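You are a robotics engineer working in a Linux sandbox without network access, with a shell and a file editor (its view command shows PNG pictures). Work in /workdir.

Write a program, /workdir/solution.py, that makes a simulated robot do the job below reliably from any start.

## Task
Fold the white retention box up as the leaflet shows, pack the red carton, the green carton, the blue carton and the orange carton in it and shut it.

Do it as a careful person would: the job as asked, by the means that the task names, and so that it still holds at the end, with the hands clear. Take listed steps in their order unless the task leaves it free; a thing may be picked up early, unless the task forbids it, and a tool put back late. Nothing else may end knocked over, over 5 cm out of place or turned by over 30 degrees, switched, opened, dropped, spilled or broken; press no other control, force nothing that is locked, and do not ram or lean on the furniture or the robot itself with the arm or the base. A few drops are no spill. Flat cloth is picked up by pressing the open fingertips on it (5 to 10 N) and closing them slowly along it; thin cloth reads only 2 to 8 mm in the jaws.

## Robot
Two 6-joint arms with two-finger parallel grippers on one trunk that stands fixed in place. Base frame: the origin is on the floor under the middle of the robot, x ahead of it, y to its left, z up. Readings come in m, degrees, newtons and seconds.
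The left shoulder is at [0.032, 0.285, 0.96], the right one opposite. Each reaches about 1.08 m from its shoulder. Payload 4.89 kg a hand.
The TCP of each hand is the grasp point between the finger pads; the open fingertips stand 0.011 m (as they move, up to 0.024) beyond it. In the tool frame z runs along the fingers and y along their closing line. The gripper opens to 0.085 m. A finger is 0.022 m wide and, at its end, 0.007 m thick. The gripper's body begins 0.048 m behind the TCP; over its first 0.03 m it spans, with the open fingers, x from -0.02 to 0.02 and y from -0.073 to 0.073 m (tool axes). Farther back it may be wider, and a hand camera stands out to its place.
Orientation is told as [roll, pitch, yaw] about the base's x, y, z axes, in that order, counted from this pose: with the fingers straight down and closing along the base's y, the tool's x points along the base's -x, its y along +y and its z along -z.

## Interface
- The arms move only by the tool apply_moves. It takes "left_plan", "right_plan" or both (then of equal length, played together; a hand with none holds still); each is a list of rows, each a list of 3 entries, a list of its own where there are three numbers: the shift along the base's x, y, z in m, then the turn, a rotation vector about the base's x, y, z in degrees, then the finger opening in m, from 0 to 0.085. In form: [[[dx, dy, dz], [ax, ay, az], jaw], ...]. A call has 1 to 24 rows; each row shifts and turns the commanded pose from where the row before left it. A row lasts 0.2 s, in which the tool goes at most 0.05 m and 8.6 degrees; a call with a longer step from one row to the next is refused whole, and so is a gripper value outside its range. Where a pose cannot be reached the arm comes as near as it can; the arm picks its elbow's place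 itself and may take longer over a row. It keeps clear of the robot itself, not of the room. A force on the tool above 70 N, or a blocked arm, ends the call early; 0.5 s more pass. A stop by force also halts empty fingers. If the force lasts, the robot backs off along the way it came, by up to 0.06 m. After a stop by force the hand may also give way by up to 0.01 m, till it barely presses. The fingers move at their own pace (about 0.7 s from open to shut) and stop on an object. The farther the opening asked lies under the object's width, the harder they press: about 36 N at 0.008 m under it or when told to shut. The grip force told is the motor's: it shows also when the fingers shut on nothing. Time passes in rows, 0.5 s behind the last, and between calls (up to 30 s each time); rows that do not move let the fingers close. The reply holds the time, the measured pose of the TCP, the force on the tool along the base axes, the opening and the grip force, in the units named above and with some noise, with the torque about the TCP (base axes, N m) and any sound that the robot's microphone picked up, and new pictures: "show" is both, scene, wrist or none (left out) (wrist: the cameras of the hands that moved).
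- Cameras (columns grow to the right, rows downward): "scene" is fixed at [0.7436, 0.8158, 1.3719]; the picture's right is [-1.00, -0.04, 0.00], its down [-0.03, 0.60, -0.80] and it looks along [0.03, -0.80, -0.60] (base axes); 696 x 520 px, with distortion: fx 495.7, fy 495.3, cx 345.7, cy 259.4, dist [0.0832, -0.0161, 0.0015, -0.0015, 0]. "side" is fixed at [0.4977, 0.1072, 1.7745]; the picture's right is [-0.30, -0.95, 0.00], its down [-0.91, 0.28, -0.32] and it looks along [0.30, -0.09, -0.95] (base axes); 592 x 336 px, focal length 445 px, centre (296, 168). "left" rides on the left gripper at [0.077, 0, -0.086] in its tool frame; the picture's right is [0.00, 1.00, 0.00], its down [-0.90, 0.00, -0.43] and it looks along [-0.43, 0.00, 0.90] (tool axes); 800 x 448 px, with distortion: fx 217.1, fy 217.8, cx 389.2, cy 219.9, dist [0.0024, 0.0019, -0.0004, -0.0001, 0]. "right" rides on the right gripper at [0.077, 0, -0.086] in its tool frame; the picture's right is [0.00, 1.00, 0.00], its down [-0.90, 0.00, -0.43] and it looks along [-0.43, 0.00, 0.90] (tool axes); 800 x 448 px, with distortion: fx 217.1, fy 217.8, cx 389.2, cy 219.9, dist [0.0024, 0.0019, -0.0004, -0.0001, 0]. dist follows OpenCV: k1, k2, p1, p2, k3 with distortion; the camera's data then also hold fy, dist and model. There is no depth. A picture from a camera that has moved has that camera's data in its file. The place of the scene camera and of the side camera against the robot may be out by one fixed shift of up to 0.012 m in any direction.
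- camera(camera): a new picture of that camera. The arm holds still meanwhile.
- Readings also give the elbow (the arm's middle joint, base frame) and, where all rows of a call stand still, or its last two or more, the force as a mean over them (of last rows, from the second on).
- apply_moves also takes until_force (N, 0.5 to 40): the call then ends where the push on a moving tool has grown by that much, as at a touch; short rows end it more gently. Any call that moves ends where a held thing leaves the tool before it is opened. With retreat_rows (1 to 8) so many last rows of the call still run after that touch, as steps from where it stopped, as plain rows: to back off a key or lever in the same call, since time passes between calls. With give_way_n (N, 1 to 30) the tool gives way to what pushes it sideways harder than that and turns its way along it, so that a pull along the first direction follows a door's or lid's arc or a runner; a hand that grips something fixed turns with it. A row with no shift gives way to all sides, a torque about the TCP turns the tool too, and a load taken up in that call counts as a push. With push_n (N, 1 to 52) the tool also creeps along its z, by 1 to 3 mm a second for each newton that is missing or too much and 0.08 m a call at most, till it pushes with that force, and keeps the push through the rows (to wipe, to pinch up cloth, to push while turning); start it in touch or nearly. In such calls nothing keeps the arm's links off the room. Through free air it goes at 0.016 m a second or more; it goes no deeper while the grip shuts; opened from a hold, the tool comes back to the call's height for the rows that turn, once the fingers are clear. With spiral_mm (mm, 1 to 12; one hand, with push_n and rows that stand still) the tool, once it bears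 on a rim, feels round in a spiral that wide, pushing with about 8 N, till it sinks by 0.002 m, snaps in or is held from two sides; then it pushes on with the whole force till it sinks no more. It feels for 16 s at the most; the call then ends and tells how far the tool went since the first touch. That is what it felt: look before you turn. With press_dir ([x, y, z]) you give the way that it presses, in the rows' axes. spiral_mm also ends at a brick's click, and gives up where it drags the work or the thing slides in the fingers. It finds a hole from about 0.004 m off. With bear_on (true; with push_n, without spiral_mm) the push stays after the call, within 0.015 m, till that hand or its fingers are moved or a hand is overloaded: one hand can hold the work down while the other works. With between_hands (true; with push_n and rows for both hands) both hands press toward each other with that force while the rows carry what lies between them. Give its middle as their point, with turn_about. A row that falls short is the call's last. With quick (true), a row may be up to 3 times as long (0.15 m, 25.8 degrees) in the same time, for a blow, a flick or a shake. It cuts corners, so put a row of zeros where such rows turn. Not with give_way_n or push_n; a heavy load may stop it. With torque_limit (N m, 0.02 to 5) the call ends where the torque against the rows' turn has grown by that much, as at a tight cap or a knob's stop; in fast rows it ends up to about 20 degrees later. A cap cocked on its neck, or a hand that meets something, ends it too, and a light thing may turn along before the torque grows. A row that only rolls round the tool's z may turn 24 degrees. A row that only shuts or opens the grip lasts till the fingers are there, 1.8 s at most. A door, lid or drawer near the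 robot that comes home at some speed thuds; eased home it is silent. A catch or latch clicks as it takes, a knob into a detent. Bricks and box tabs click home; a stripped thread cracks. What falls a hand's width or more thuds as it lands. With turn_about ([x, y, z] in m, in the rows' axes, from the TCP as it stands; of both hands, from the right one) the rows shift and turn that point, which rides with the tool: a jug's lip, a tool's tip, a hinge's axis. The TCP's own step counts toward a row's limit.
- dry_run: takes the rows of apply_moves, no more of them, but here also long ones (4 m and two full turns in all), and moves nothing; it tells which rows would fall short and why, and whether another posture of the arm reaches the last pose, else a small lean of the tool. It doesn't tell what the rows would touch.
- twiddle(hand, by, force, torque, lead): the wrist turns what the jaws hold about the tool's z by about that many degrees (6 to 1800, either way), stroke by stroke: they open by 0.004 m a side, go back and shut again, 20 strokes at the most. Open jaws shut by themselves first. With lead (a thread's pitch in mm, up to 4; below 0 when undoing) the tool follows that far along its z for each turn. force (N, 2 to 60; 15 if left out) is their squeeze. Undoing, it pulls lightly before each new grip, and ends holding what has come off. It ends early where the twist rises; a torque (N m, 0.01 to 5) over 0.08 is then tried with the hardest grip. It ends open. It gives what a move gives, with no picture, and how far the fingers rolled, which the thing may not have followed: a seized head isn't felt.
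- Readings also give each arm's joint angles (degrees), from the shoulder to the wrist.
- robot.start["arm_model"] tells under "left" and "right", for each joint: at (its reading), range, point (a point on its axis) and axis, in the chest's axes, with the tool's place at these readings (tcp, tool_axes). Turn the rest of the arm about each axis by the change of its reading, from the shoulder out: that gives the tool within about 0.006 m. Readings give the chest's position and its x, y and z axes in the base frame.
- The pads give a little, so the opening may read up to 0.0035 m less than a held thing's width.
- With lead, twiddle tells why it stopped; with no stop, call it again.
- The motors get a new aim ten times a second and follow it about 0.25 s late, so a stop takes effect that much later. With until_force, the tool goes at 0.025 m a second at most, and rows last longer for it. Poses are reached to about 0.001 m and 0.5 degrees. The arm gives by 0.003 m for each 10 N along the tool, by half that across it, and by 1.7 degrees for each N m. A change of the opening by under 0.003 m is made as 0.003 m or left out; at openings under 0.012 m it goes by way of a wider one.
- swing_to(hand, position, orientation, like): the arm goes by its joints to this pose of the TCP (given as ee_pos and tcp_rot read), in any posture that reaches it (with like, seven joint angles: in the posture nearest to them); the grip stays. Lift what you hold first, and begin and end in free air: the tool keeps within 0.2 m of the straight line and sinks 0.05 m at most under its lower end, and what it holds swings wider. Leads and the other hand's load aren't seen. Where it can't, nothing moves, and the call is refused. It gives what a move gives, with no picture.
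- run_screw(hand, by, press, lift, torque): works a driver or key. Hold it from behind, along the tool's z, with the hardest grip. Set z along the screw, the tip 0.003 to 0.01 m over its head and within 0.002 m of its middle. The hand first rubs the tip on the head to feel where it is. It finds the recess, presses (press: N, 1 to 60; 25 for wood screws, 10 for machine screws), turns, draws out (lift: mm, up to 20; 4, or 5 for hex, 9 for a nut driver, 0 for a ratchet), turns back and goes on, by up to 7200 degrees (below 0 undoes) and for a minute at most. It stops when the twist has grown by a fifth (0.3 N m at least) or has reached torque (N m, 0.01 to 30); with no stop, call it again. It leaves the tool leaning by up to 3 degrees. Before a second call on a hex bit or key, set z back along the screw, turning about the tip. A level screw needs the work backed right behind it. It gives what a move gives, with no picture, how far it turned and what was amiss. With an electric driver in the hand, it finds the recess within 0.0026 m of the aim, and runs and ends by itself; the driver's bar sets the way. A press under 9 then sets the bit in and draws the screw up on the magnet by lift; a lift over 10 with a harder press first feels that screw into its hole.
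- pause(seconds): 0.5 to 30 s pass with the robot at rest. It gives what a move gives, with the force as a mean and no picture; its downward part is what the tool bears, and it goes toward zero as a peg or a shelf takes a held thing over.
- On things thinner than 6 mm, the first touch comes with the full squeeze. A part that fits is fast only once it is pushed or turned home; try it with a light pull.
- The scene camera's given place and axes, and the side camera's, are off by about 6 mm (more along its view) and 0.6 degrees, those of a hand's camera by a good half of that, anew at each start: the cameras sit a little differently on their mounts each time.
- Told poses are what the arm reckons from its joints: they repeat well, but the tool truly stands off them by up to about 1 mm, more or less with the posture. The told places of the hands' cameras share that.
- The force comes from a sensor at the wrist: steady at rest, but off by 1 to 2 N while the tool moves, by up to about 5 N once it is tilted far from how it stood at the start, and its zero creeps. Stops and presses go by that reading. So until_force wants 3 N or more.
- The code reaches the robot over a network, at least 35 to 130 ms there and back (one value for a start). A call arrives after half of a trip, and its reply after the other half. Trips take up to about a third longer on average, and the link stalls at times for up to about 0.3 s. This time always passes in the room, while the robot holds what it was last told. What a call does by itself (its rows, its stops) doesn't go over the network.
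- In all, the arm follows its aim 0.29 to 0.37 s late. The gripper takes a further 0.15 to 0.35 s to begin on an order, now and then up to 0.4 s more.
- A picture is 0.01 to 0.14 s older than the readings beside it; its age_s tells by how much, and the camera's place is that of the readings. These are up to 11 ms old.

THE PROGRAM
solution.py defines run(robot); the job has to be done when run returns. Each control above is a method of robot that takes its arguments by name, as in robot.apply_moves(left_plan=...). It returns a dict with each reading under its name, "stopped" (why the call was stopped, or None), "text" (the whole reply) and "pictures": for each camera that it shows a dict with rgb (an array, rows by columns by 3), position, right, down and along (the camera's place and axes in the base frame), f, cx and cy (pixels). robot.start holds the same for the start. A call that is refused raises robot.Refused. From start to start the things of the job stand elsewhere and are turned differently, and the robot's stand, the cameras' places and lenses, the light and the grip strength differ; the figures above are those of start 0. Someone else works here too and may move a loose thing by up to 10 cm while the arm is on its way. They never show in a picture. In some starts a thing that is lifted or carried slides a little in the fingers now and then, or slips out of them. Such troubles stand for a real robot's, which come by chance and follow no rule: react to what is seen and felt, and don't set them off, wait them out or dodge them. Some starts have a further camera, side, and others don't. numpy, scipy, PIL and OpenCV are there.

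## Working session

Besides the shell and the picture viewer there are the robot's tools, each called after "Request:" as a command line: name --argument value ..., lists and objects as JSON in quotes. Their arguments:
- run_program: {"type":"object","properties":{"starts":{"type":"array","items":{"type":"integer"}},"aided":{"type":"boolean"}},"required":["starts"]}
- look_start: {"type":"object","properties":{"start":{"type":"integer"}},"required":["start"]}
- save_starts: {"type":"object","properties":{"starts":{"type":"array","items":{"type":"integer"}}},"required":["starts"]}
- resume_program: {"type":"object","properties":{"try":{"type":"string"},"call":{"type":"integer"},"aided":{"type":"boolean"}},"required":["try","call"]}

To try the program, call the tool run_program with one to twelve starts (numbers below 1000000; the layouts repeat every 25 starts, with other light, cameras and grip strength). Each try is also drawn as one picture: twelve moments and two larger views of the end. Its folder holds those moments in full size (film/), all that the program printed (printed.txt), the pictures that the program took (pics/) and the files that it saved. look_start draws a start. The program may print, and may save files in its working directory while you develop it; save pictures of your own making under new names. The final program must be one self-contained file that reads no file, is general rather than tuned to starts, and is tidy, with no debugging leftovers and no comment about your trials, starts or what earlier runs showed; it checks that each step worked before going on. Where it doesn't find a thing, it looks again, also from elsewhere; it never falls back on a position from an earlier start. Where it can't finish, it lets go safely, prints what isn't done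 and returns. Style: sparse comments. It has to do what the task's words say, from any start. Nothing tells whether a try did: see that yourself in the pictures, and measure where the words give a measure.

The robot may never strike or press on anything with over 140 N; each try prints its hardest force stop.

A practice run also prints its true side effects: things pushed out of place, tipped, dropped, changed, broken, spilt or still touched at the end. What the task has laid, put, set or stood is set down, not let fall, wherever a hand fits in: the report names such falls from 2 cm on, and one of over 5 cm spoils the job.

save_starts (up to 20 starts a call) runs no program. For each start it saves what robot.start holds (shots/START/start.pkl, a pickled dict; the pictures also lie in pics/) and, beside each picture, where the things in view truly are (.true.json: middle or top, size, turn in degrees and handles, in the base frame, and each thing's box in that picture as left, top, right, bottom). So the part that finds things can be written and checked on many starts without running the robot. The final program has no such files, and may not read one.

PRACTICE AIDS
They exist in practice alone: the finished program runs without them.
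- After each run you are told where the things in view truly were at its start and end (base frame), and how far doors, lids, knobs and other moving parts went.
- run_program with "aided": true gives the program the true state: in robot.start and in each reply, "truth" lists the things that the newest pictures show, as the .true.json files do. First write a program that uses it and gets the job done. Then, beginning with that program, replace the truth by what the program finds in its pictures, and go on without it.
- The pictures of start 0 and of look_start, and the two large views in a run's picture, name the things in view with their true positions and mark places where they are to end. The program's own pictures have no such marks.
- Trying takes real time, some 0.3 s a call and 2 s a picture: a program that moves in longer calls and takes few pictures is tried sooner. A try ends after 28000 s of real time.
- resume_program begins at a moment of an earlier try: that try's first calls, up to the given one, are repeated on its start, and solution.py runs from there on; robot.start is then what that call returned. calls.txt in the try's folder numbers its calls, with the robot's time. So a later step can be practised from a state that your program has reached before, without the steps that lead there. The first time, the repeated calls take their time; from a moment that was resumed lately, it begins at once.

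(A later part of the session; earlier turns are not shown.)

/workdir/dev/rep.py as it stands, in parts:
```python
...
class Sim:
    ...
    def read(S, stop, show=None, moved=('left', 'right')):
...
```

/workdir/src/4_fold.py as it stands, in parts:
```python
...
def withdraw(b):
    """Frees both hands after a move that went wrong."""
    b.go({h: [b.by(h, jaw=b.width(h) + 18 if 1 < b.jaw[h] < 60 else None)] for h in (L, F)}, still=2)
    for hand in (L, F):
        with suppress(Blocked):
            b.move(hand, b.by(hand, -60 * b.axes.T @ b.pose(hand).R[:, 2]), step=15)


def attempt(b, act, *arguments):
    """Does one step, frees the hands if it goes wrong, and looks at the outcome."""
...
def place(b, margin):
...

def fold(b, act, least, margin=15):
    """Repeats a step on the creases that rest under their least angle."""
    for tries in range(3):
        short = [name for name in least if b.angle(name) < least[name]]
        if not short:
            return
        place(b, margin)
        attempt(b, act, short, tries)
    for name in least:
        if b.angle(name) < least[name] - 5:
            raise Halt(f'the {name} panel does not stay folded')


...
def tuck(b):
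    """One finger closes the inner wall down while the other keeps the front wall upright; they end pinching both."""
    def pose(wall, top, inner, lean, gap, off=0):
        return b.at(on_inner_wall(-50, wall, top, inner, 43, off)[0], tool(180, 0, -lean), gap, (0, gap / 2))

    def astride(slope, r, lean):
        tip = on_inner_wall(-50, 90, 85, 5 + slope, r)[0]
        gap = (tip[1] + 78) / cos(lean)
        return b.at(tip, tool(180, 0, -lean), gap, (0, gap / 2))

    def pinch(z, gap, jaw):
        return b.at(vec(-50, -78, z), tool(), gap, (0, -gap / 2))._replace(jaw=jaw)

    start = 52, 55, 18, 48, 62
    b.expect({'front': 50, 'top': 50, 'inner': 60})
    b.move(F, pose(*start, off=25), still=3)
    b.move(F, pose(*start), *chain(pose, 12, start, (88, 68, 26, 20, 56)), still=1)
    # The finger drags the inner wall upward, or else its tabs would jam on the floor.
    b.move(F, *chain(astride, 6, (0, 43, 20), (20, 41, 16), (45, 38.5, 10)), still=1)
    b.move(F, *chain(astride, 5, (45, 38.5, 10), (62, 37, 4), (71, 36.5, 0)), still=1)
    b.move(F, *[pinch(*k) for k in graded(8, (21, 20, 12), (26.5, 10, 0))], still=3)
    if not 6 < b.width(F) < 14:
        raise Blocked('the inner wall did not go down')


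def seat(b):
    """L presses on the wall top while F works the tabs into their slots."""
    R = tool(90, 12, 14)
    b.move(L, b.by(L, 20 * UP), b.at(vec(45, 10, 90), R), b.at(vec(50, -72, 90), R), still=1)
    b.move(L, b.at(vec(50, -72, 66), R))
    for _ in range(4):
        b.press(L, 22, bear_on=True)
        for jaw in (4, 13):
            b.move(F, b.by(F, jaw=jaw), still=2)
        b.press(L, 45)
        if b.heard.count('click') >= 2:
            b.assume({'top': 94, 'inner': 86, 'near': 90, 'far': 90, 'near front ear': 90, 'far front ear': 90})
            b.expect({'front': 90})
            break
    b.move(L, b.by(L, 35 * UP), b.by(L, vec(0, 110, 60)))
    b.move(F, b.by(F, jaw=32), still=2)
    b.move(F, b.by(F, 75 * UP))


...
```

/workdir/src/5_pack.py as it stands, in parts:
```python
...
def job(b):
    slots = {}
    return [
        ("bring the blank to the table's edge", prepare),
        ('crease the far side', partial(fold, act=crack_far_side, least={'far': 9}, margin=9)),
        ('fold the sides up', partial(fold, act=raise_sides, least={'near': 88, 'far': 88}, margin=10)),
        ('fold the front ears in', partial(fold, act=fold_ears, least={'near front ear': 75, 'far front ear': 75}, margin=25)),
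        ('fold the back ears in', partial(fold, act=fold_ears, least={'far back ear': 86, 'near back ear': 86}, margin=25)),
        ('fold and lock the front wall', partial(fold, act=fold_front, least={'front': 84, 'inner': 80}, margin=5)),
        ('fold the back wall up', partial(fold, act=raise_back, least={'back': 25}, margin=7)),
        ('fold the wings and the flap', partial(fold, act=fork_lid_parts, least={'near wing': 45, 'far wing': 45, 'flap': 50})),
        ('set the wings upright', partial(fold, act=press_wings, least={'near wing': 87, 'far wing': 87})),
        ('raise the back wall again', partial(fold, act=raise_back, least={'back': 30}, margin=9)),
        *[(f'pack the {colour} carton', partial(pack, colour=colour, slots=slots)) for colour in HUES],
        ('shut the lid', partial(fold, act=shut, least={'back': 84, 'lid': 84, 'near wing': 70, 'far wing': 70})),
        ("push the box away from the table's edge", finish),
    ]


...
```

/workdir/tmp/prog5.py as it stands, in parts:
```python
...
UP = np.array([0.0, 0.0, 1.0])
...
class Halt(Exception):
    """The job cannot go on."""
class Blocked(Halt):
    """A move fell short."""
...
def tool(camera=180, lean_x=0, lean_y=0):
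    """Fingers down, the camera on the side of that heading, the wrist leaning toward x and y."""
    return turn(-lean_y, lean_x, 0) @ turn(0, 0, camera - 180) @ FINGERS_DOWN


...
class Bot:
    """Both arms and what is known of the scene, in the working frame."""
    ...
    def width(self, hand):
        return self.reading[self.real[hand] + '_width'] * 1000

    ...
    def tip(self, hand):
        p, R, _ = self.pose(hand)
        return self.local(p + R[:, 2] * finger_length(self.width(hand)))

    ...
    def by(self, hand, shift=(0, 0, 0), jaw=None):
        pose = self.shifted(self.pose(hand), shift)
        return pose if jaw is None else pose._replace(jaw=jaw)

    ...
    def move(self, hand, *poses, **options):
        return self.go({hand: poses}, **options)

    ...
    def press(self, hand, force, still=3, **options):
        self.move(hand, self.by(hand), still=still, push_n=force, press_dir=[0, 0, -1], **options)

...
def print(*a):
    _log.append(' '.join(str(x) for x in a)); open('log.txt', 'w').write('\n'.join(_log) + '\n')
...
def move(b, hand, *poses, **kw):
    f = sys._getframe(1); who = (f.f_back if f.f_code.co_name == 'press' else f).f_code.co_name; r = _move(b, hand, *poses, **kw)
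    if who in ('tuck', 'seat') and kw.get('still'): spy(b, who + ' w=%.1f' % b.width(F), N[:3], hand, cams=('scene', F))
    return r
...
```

```bash
cd /workdir; grep -n -i "heard\|click" runs/049_start7/log.txt runs/049_start7/calls.txt runs/049_start7/printed.txt | head; sed -n 225,245p runs/049_start7/calls.txt | cut -c1-200; grep -l "click" runs/*/log.txt; grep -B3 -A3 "click" runs/036_start5/log.txt | cut -c1-200
```

```text
225 437.3 s apply_moves
226 437.4 s camera
227 437.5 s camera
228 439.4 s apply_moves
229 439.5 s camera
230 439.6 s camera
231 440.6 s apply_moves
232 442.0 s apply_moves
233 442.2 s camera
234 442.3 s camera
235 444.4 s apply_moves
236 444.5 s camera
237 444.6 s camera
238 446.3 s apply_moves
239 446.4 s camera
240 446.6 s camera
241 448.1 s apply_moves
242 448.2 s camera
243 448.3 s camera
244 449.8 s apply_moves
245 449.9 s camera
runs/027_start19/log.txt
runs/034_start0/log.txt
runs/036_start5/log.txt
  . tuck 209 r tip [-29.3 -73.6  20.8] F [ 2.6 -0.5  8.6] w 9.3
  . tuck 210 r tip [-29.4 -73.2  21.6] F [ 1.  -0.2  0.2] w 30.1
  . seat 212 r tip [-10.7 -73.3  85.5] F [ 0.4 -0.4 -0.4] w 0.0
   heard click, click
  . seat 214 r tip [ -9.6 -71.2  53.8] F [-7.5  0.1 36.7] w 0.0
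L28 attempt t=430 [630.8 -21.8   0.3] sup 0.78 cpu 0 err [0.8 0.2 0.3] front=91(90)
== step 6 fold the back wall up call 220
```

View /workdir/runs/049_start7/film.png

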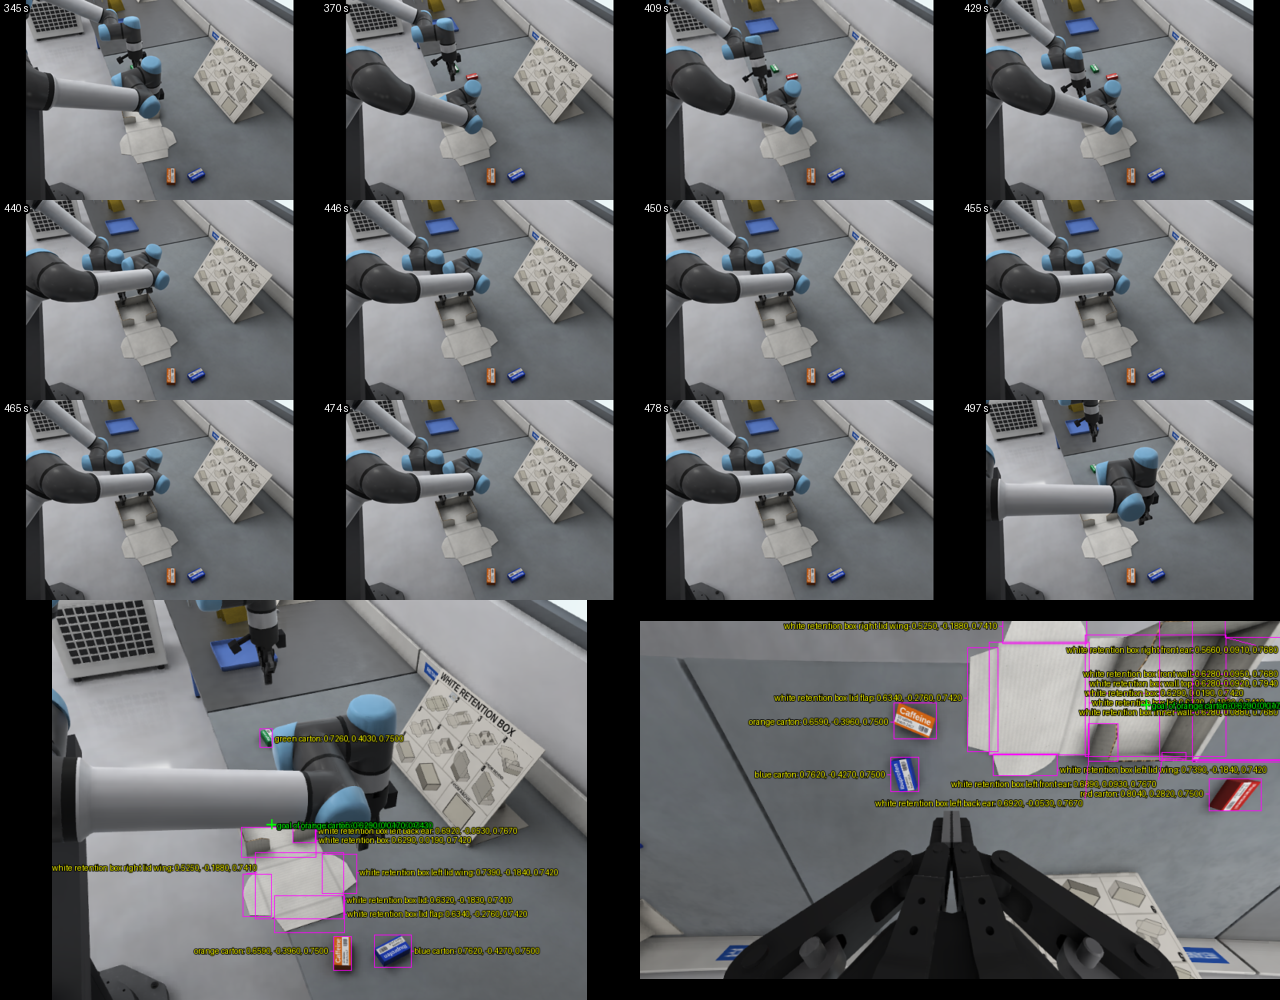

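```bash
cd /workdir; python - <<'EOF'
p='src/4_fold.py'; s=open(p).read()
s=s.replace('''        for jaw in (4, 13):
            b.move(F, b.by(F, jaw=jaw), still=2)
        b.press(L, 45)
        if b.heard.count('click') >= 2:
''','''        for jaw in (4, 13):
            b.move(F, b.by(F, jaw=jaw), still=4)
        b.press(L, 45)
        if b.heard.count('click') >= 2 or b.tip(L)[2] < 56:
''')
s=s.replace("R = tool(90, 12, 14)","R = tool(90, 9, 14)")
open(p,'w').write(s)
open('src/x4.py','w').write('''def fold(b, act, least, margin=15):
    place(b, margin); attempt(b, act); raise Halt('end')
_note2 = Bot.note
def note(b, o):
    if 'click' in o.get('text', '') and not o.get('heard'): print('   heard in text only', o['text'][:300])
    return _note2(b, o)
Bot.note = note
''')
EOF
src/build dev exp=x4 resume=041_start0:5
```

```text
/workdir/runs/041_start0 call 207
```

Request:
resume_program --try "041_start0" --call 207 --aided true

```text
start 0: the program ran to its end; ended at 536 s after 61 calls; force stops 0; side effects: ret box front is still touched; ret box inner is still touched; picture: runs/050_start0/film.png
truly, at the start (base frame, m): white retention box middle [0.758, -0.028, 0.741], turned -41.0 degrees; red carton middle [0.907, 0.421, 0.75], turned 113.0 degrees; white retention box inside top [0.759, -0.027, 0.743], turned -41.0 degrees; green carton middle [0.845, 0.325, 0.75], turned -139.0 degrees; blue carton middle [0.665, -0.337, 0.75], turned 31.0 degrees; orange carton middle [0.868, -0.366, 0.75], turned 47.0 degrees; white retention box inner wall middle [0.652, -0.151, 0.741], turned to -0.0 degrees (shut 90.0, open 0.0); white retention box wall top middle [0.671, -0.129, 0.741], turned to -0.0 degrees (shut 90.0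, open 0.0); white retention box left front ear middle [0.602, -0.029, 0.741], turned to -0.0 degrees (shut 90.0, open 0.0); white retention box front wall middle [0.691, -0.106, 0.741], turned to -0.0 degrees (shut 90.0, open 0.0); white retention box left side middle [0.669, 0.049, 0.741], turned to -0.0 degrees (shut 90.0, open 0.0); white retention box right front ear middle [0.78, -0.183, 0.741], turned to -0.0 degrees (shut 90.0, open 0.0); white retention box left back ear middle [0.736, 0.126, 0.741], turned to 0.0 degrees (shut 90.0, open 0.0); white retention box left lid wing middle [0.811, 0.197, 0.741], turned to 0.0 degrees (shut 90.0, open 0.0); white retention box right side middle [0.848, -0.106, 0.741], turned to -0.0 degrees (shut 90.0, open 0.0)
truly, at the end (base frame, m): white retention box middle [0.77, -0.257, 0.964], turned 0.0 degrees; red carton middle [0.907, 0.421, 0.75], turned 113.0 degrees; white retention box inside top [0.77, -0.255, 0.966], turned 0.0 degrees; green carton middle [0.753, 0.469, 0.75], turned -139.0 degrees; blue carton middle [0.665, -0.337, 0.75], turned 31.0 degrees; orange carton middle [0.868, -0.366, 0.75], turned 47.0 degrees; white retention box left front ear middle [0.709, -0.33, 0.991], turned to 89.6 degrees (shut 90.0, open 0.0); white retention box wall top middle [0.77, -0.33, 1.019], turned to 71.4 degrees (shut 90.0, open 0.0); white retention box inner wall middle [0.77, -0.327, 0.993], turned to 108.7 degrees (shut 90.0, open 0.0); white retention box front wall middle [0.77, -0.333, 0.991], turned to 89.9 degrees (shut 90.0, open 0.0); white retention box left side middle [0.679, -0.257, 0.991], turned to 90.9 degrees (shut 90.0, open 0.0); white retention box right front ear middle [0.833, -0.33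, 0.991], turned to 89.6 degrees (shut 90.0, open 0.0); white retention box left back ear middle [0.708, -0.182, 0.991], turned to 87.3 degrees (shut 90.0, open 0.0); white retention box right side middle [0.862, -0.257, 0.991], turned to 89.9 degrees (shut 90.0, open 0.0); white retention box back wall middle [0.77, -0.153, 0.963], turned to -2.7 degrees (shut 90.0, open 0.0); white retention box right back ear middle [0.833, -0.177, 0.991], turned to 76.9 degrees (shut 90.0, open 0.0)
truly, parts that move: white retention box inner wall turns from 90 (shut) to 0 (open) degrees: -0 at the start, -0 to 109.1 on the way, 108.7 at the end; white retention box wall top turns from 90 (shut) to 0 (open) degrees: -0 at the start, -0 to 98.6 on the way, 71.4 at the end; white retention box left front ear turns from 90 (shut) to 0 (open) degrees: -0 at the start, -0 to 90.1 on the way, 89.6 at the end; white retention box front wall turns from 90 (shut) to 0 (open) degrees: -0 at the start, -0 to 90.5 on the way, 89.9 at the end; white retention box left side turns from 90 (shut) to 0 (open) degrees: -0 at the start, -0 to 91 on the way, 90.9 at the end; white retention box right front ear turns from 90 (shut) to 0 (open) degrees: -0 at the start, -0 to 90.1 on the way, 89.6 at the end; white retention box left back ear turns from 90 (shut) to 0 (open) degrees: 0 at the start, 0 to 87.8 on the way, 87.3 at the end; white retention box left lid wing turns from 90 (shut) to 0 (open) degrees: 0 at the start, 0 to 0 on the way, -0 at the end
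```

```bash
cd /workdir; ./show 050_start0 5; src/build dev exp=x4 resume=041_start14:5
```

```text
== step 5 fold and lock the front wall call 0
L0 attempt t=419 [622.7 -20.4 0.] sup 0.90 err [-0.3 0.6 0.] far=90
L1 hold t=428 [622.9 -20.4 -0.] sup 0.90 err [-0.1 0.6 -0.]
 . lift 18 r tip [-77.4 -88.7 70.1] F [1.5 -1.1 -0.5] w 0.0
L2 fold_front t=446 [623.9 -20.2 -0.1] sup 0.88 err [-0.1 0.8 -0.1] front=49(47)
 . square_side 25 r tip [-124.6 -44.9 42.4] F [0.7 0. 1.2] w 0.0
 . square_side 26 r tip [-102.3 -44.5 42.9] F [-0.2 -0.8 -0.2] w 0.0
 . square_side 28 r tip [124.7 -45.6 42.4] F [0.8 -0.1 1.2] w 0.0
 . square_side 29 r tip [102.9 -45. 43.4] F [5.6 0. -0.1] w 0.0
 . roll_over 32 r tip [-29.5 -83.9 93.1] F [1.6 -0.5 -0.3] w 0.0
 . roll_over 33 r tip [-29.1 -62.9 70.4] F [1.3 -3. 6.9] w 0.0
 . roll_over 34 r tip [-29.7 -56.6 54.9] F [1.7 -3.3 8.1] w 0.0
 . roll_over 36 r tip [-30.3 -37.3 28.] F [0.6 1.7 6.4] w 0.0
 . tuck 39 r tip [-50. -124.9 77.7] F [1.8 0.6 0.7] w 61.9
 . tuck 40 r tip [-50.3 -55.7 47.8] F [0.4 -1.1 1.8] w 56.5
 . tuck 41 r tip [-49.5 -59.9 27.1] F [1.3 -1.7 5.3] w 37.6
 . tuck 42 r tip [-49.9 -67.5 21.6] F [0.9 -1.4 6.3] w 22.9
 . tuck 43 r tip [-49.5 -70. 21.6] F [4.3 7.3 0.3] w 19.5
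 !! look failed 3
 !! look failed 4
Stopped: the box is not in sight. Not done: fold and lock the front wall; fold the back wall up; fold the wings and the flap; set the wings upright; raise the back wall a
/workdir/runs/041_start14 call 191
```

Request:
resume_program --try "041_start14" --call 191 --aided true

```text
start 14: the program ran to its end; ended at 530 s after 63 calls; force stops 0; side effects: ret box front is still touched; ret box inner is still touched; picture: runs/051_start14/film.png
truly, at the start (base frame, m): white retention box middle [0.844, -0.039, 0.741], turned 176.0 degrees; red carton middle [0.931, 0.404, 0.75], turned 92.0 degrees; white retention box inside top [0.844, -0.04, 0.743], turned 176.0 degrees; green carton middle [0.866, 0.337, 0.75], turned 72.0 degrees; blue carton middle [0.675, -0.151, 0.75], turned -73.0 degrees; orange carton middle [0.938, -0.42, 0.75], turned -122.0 degrees; white retention box right lid wing middle [0.722, -0.235, 0.741], turned to 0.0 degrees (shut 90.0, open 0.0); white retention box right back ear middle [0.719, -0.132, 0.741], turned to 0.0 degrees (shut 90.0, open 0.0); white retention box lid flap middle [0.822, -0.333, 0.741], turned to 0.0 degrees (shut 90.0, open 0.0); white retention box lid middle [0.829, -0.239, 0.741], turned to 0.0 degrees (shut 90.0, open 0.0); white retention box right front ear middle [0.734, 0.072, 0.741], turned to -0.0 degrees (shut 90.0, open 0.0); white retention box back wall middle [0.836, -0.142, 0.741], turned to -0.0 degrees (shut 90.0, open 0.0); white retention box right side middle [0.726, -0.03, 0.741], turned to -0.0 degrees (shut 90.0, open 0.0); white retention box inner wall middle [0.856, 0.123, 0.741], turned to -0.0 degrees (shut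 90.0, open 0.0); white retention box left lid wing middle [0.936, -0.251, 0.741], turned to 0.0 degrees (shut 90.0, open 0.0); white retention box wall top middle [0.854, 0.094, 0.741], turned to -0.0 degrees (shut 90.0, open 0.0)
truly, at the end (base frame, m): white retention box middle [0.772, 0.261, 0.952], turned -180.0 degrees; red carton middle [0.931, 0.404, 0.75], turned 92.0 degrees; white retention box inside top [0.772, 0.259, 0.953], turned -180.0 degrees; green carton middle [0.866, 0.337, 0.75], turned 72.0 degrees; blue carton middle [0.713, -0.473, 0.75], turned -73.0 degrees; orange carton middle [0.89, -0.472, 0.75], turned -121.0 degrees; white retention box right front ear middle [0.711, 0.331, 0.989], turned to 89.6 degrees (shut 90.0, open 0.0); white retention box wall top middle [0.773, 0.327, 1.015], turned to 71.3 degrees (shut 90.0, open 0.0); white retention box inner wall middle [0.773, 0.325, 0.99], turned to 102.5 degrees (shut 90.0, open 0.0); white retention box front wall middle [0.773, 0.334, 0.988], turned to 89.4 degrees (shut 90.0, open 0.0); white retention box right side middle [0.681, 0.258, 0.981], turned to 91.0 degrees (shut 90.0, open 0.0); white retention box left front ear middle [0.834, 0.331, 0.986], turned to 89.6 degrees (shut 90.0, open 0.0); white retention box right back ear middle [0.71, 0.184, 0.969], turned to 87.2 degrees (shut 90.0, open 0.0); white retention box left side middle [0.863, 0.258, 0.976], turned to 91.3 degrees (shut 90.0, open 0.0); white retention box left back ear middle [0.834, 0.183, 0.966], turned to 84.7 degrees (shut 90.0, open 0.0); white retention box back wall middle [0.771, 0.159, 0.938], turned to -1.7 degrees (shut 90.0, open 0.0)
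truly, parts that move: white retention box right lid wing turns from 90 (shut) to 0 (open) degrees: 0 at the start, 0 to 0 on the way, 0 at the end; white retention box right back ear turns from 90 (shut) to 0 (open) degrees: 0 at the start, -68.9 to 151.5 on the way, 87.2 at the end; white retention box lid flap turns from 90 (shut) to 0 (open) degrees: 0 at the start, 0 to 0 on the way, 0 at the end; white retention box lid turns from 90 (shut) to 0 (open) degrees: 0 at the start, -0.5 to 0 on the way, -0.5 at the end; white retention box right front ear turns from 90 (shut) to 0 (open) degrees: -0 at the start, -68.9 to 139.5 on the way, 89.6 at the end; white retention box back wall turns from 90 (shut) to 0 (open) degrees: -0 at the start, -1.7 to 12.8 on the way, -1.7 at the end; white retention box right side turns from 90 (shut) to 0 (open) degrees: -0 at the start, -1.2 to 158 on the way, 91 at the end; white retention box inner wall turns from 90 (shut) to 0 (open) degrees: -0 at the start, -0 to 102.5 on the way, 102.5 at the end
```

```bash
cd /workdir; ./show 051_start14 5
```

```text
== step 5 fold and lock the front wall call 0
L0 attempt t=414 [674.1 -20. 0.2] sup 0.79 err [0.1 -0. 0.2] far=90
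L1 hold t=423 [674.6 -22.4 0.1] sup 0.88 err [0.6 -2.4 0.1]
 . lift 18 r tip [-76.8 -88.9 69.8] F [-3.2 -0.6 4.4] w 0.0
L2 fold_front t=439 [674.4 -22.5 -0.3] sup 0.83 err [-0.6 -2.5 -0.3] front=47(46)
 . square_side 25 r tip [-125.1 -44.7 42.9] F [-1.3 -0.1 -0.2] w 0.0
 . square_side 26 r tip [-101.9 -44.8 43.1] F [-2.2 0.1 -0.3] w 0.0
 . square_side 28 r tip [124.3 -44.7 43.1] F [0.7 -0.3 -1.1] w 0.0
 . square_side 29 r tip [103.7 -45. 43.2] F [2.9 0.4 -0.8] w 0.0
 . roll_over 32 r tip [-29.9 -83.3 93.2] F [-0.1 -0.8 -2.4] w 0.0
 . roll_over 33 r tip [-29.6 -63.7 69.8] F [-0.7 -2.3 5.6] w 0.0
 . roll_over 34 r tip [-29.2 -57.4 57.] F [-1.7 -8.2 13.1] w 0.0
 . roll_over 36 r tip [-30.8 -35.6 26.4] F [0.6 1.4 5.4] w 0.0
 . tuck 39 r tip [-48.9 -125.1 77.6] F [-0.2 0.9 -2.5] w 61.6
 . tuck 40 r tip [-51.2 -55.3 47.9] F [-1.4 -0.9 -0.6] w 56.0
 . tuck 42 r tip [-49.7 -59.4 26.3] F [1.3 3.3 0.8] w 38.1
 . tuck 44 r tip [-50.4 -66.4 21.5] F [-0.4 4. 1.] w 22.4
 . tuck 45 r tip [-48.7 -71.7 22.4] F [4.7 9.8 -9.6] w 17.3
 !! look failed 3
 !! look failed 4
Stopped: the box is not in sight. Not done: fold and lock the front wall; fold the back wall up; fold the wings and the flap; set the wings upright; raise the back wall a
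```

```bash
cd /workdir; grep -n "tuck\|stop\|withdraw" runs/050_start0/log.txt runs/051_start14/log.txt | cut -c1-200; sed -n 245,256p runs/050_start0/calls.txt; ls runs/050_start0
```

```text
runs/050_start0/log.txt:22:  . tuck 39 r tip [ -50.  -124.9   77.7] F [1.8 0.6 0.7] w 61.9
runs/050_start0/log.txt:23:  . tuck 40 r tip [-50.3 -55.7  47.8] F [ 0.4 -1.1  1.8] w 56.5
runs/050_start0/log.txt:24:  . tuck 41 r tip [-49.5 -59.9  27.1] F [ 1.3 -1.7  5.3] w 37.6
runs/050_start0/log.txt:25:  . tuck 42 r tip [-49.9 -67.5  21.6] F [ 0.9 -1.4  6.3] w 22.9
runs/050_start0/log.txt:26:  . tuck 43 r tip [-49.5 -70.   21.6] F [4.3 7.3 0.3] w 19.5
runs/051_start14/log.txt:22:  . tuck 39 r tip [ -48.9 -125.1   77.6] F [-0.2  0.9 -2.5] w 61.6
runs/051_start14/log.txt:23:  . tuck 40 r tip [-51.2 -55.3  47.9] F [-1.4 -0.9 -0.6] w 56.0
runs/051_start14/log.txt:24:   stop: stopped in row 13 (left hand): the held thing left the tool; the commanded pose is now the
runs/051_start14/log.txt:25:  . tuck 42 r tip [-49.7 -59.4  26.3] F [1.3 3.3 0.8] w 38.1
runs/051_start14/log.txt:26:   stop: stopped in row 11 (left hand): the held thing left the tool; the commanded pose is now the
runs/051_start14/log.txt:27:  . tuck 44 r tip [-50.4 -66.4  21.5] F [-0.4  4.   1. ] w 22.4
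runs/051_start14/log.txt:28:  . tuck 45 r tip [-48.7 -71.7  22.4] F [ 4.7  9.8 -9.6] w 17.3
245 480.7 s apply_moves
246 482.7 s apply_moves
247 486.2 s apply_moves
248 489.6 s apply_moves
249 492.6 s apply_moves
250 495.5 s apply_moves
251 496.9 s apply_moves
252 498.4 s apply_moves
253 500.0 s apply_moves
254 501.3 s apply_moves
255 505.5 s apply_moves
256 505.6 s camera
calls.txt
film
film.png
log.txt
looks.pkl
pics
printed.txt
snaps.pkl
solution.py
```

```bash
cd /workdir; python - <<'EOF'
p='src/4_fold.py'; s=open(p).read()
s=s.replace('''still=3)
    if not 6 < b.width(F) < 14:
        raise Blocked('the inner wall did not go down')
''','''still=3)
    for rise in (0, 0, 2, 2, 0):
        b.move(F, b.by(F, rise * UP), still=4)
        if 6 < b.width(F) < 11:
            return
    raise Blocked('the inner wall did not go down')
''')
s=s.replace("jaw=b.width(h) + 18 if 1 < b.jaw[h] < 60 else None","jaw=b.width(h) + 18 if 2 < b.width(h) < 60 else None")
open(p,'w').write(s)
EOF
src/build dev exp=x4 resume=041_start0:5
```

```text
/workdir/runs/041_start0 call 207
```

Request:
resume_program --try "041_start0" --call 207 --aided true

```text
start 0: the program ran to its end; ended at 531 s after 65 calls; force stops 0; side effects: none; picture: runs/052_start0/film.png
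truly, at the start (base frame, m): white retention box middle [0.758, -0.028, 0.741], turned -41.0 degrees; red carton middle [0.907, 0.421, 0.75], turned 113.0 degrees; white retention box inside top [0.759, -0.027, 0.743], turned -41.0 degrees; green carton middle [0.845, 0.325, 0.75], turned -139.0 degrees; blue carton middle [0.665, -0.337, 0.75], turned 31.0 degrees; orange carton middle [0.868, -0.366, 0.75], turned 47.0 degrees; white retention box inner wall middle [0.652, -0.151, 0.741], turned to -0.0 degrees (shut 90.0, open 0.0); white retention box wall top middle [0.671, -0.129, 0.741], turned to -0.0 degrees (shut 90.0, open 0.0); white retention box left front ear middle [0.602, -0.029, 0.741], turned to -0.0 degrees (shut 90.0, open 0.0); white retention box front wall middle [0.691, -0.106, 0.741], turned to -0.0 degrees (shut 90.0, open 0.0); white retention box left side middle [0.669, 0.049, 0.741], turned to -0.0 degrees (shut 90.0, open 0.0); white retention box right front ear middle [0.78, -0.183, 0.741], turned to -0.0 degrees (shut 90.0, open 0.0); white retention box left back ear middle [0.736, 0.126, 0.741], turned to 0.0 degrees (shut 90.0, open 0.0); white retention box left lid wing middle [0.811, 0.197, 0.741], turned to 0.0 degrees (shut 90.0, open 0.0); white retention box right side middle [0.848, -0.106, 0.741], turned to -0.0 degrees (shut 90.0, open 0.0)
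truly, at the end (base frame, m): white retention box middle [0.625, -0.019, 0.742], turned 0.0 degrees; red carton middle [0.907, 0.421, 0.75], turned 113.0 degrees; white retention box inside top [0.625, -0.018, 0.743], turned 0.0 degrees; green carton middle [0.753, 0.469, 0.75], turned -139.0 degrees; blue carton middle [0.665, -0.337, 0.75], turned 31.0 degrees; orange carton middle [0.868, -0.366, 0.75], turned 47.0 degrees; white retention box lid flap middle [0.624, 0.275, 0.742], turned to 0.0 degrees (shut 90.0, open 0.0); white retention box right lid wing middle [0.732, 0.186, 0.742], turned to 1.1 degrees (shut 90.0, open 0.0); white retention box lid middle [0.624, 0.182, 0.741], turned to 0.1 degrees (shut 90.0, open 0.0); white retention box wall top middle [0.625, -0.093, 0.794], turned to 95.0 degrees (shut 90.0, open 0.0); white retention box right front ear middle [0.688, -0.093, 0.768], turned to 89.6 degrees (shut 90.0, open 0.0); white retention box front wall middle [0.625, -0.096, 0.768], turned to 89.5 degrees (shut 90.0, open 0.0); white retention box inner wall middle [0.625, -0.089, 0.768], turned to 84.2 degrees (shut 90.0, open 0.0); white retention box left lid wing middle [0.517, 0.185, 0.741], turned to -0.0 degrees (shut 90.0, open 0.0); white retention box right back ear middle [0.687, 0.056, 0.768], turned to 86.5 degrees (shut 90.0, open 0.0); white retention box left front ear middle [0.564, -0.093, 0.767], turned to 89.6 degrees (shut 90.0, open 0.0)
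truly, parts that move: white retention box inner wall turns from 90 (shut) to 0 (open) degrees: -0 at the start, -0 to 110.5 on the way, 84.2 at the end; white retention box wall top turns from 90 (shut) to 0 (open) degrees: -0 at the start, -0 to 98.6 on the way, 95 at the end; white retention box left front ear turns from 90 (shut) to 0 (open) degrees: -0 at the start, -0 to 90 on the way, 89.6 at the end; white retention box front wall turns from 90 (shut) to 0 (open) degrees: -0 at the start, -0 to 90.5 on the way, 89.5 at the end; white retention box left side turns from 90 (shut) to 0 (open) degrees: -0 at the start, -0 to 91.9 on the way, 91.2 at the end; white retention box right front ear turns from 90 (shut) to 0 (open) degrees: -0 at the start, -0 to 90.1 on the way, 89.6 at the end; white retention box left back ear turns from 90 (shut) to 0 (open) degrees: 0 at the start, 0 to 87.8 on the way, 87.7 at the end; white retention box left lid wing turns from 90 (shut) to 0 (open) degrees: 0 at the start, 0 to 0 on the way, -0 at the end
```

```bash
cd /workdir; ./show 052_start0 5 | tail -n +13
```

```text
 . roll_over 36 r tip [-31.7 -36.3 26.1] F [-0.6 2.2 5.4] w 0.0
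 . tuck 39 r tip [-49.7 -124.4 77.] F [1.5 0.2 0.9] w 61.9
 . tuck 40 r tip [-50. -55.5 48.2] F [0. -1.5 1.6] w 56.5
 . tuck 41 r tip [-49.3 -60. 27.7] F [0.5 -2.2 5.6] w 37.2
 . tuck 42 r tip [-49.5 -67.3 21.6] F [0.8 -1.7 6.6] w 22.9
 . tuck 43 r tip [-49.5 -69.9 21.8] F [5.9 6.4 -0.7] w 19.5
 . tuck 44 r tip [-49.5 -70.4 21.9] F [6.1 5.2 -0.2] w 19.1
 . tuck 45 r tip [-49.7 -70.7 21.8] F [5.6 4.1 0.6] w 18.5
 . tuck 46 r tip [-50.2 -73.9 23.7] F [2.6 -3.2 0.2] w 9.7
 . seat 47 l tip [47.8 -72. 74.8] F [0.8 0.6 1.4] w 0.0
 . seat 49 l tip [50.1 -72.3 57.4] F [-5. 2.1 18.2] w 0.0
 . seat 50 r tip [-50. -72.5 24.3] F [2.4 -0.6 0.] w 9.2
 heard click, click
 . seat 51 r tip [-50.8 -72.4 26.] F [0.3 -0.4 0.4] w 13.2
 . seat 52 l tip [51.1 -72.6 54.5] F [-9.5 3.7 44.9] w 0.0
 . seat 54 r tip [-51.3 -72.4 26.7] F [0.2 -0.3 0.1] w 32.3
L3 attempt t=522 [624.6 -19.1 0.4] sup 0.84 err [-0.4 -0.1 0.4] front=91(90)
Stopped: end. Not done: fold and lock the front wall; fold the back wall up; fold the wings and the flap; set the wings upright; raise the back wall again; pack the red c
```

```bash
cd /workdir; python - <<'EOF'
p='src/4_fold.py'; s=open(p).read()
s=s.replace("for rise in (0, 0, 2, 2, 0):","for rise in (0, 2, 2, 2, 0):")
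s=s.replace("(26.5, 10, 0)","(27.5, 10, 0)")
open(p,'w').write(s)
p='src/5_pack.py'; s=open(p).read()
s=s.replace("least={'front': 84, 'inner': 80}","least={'front': 84, 'inner': 74}")
open(p,'w').write(s)
EOF
src/build dev
```

```text
(no output)
```

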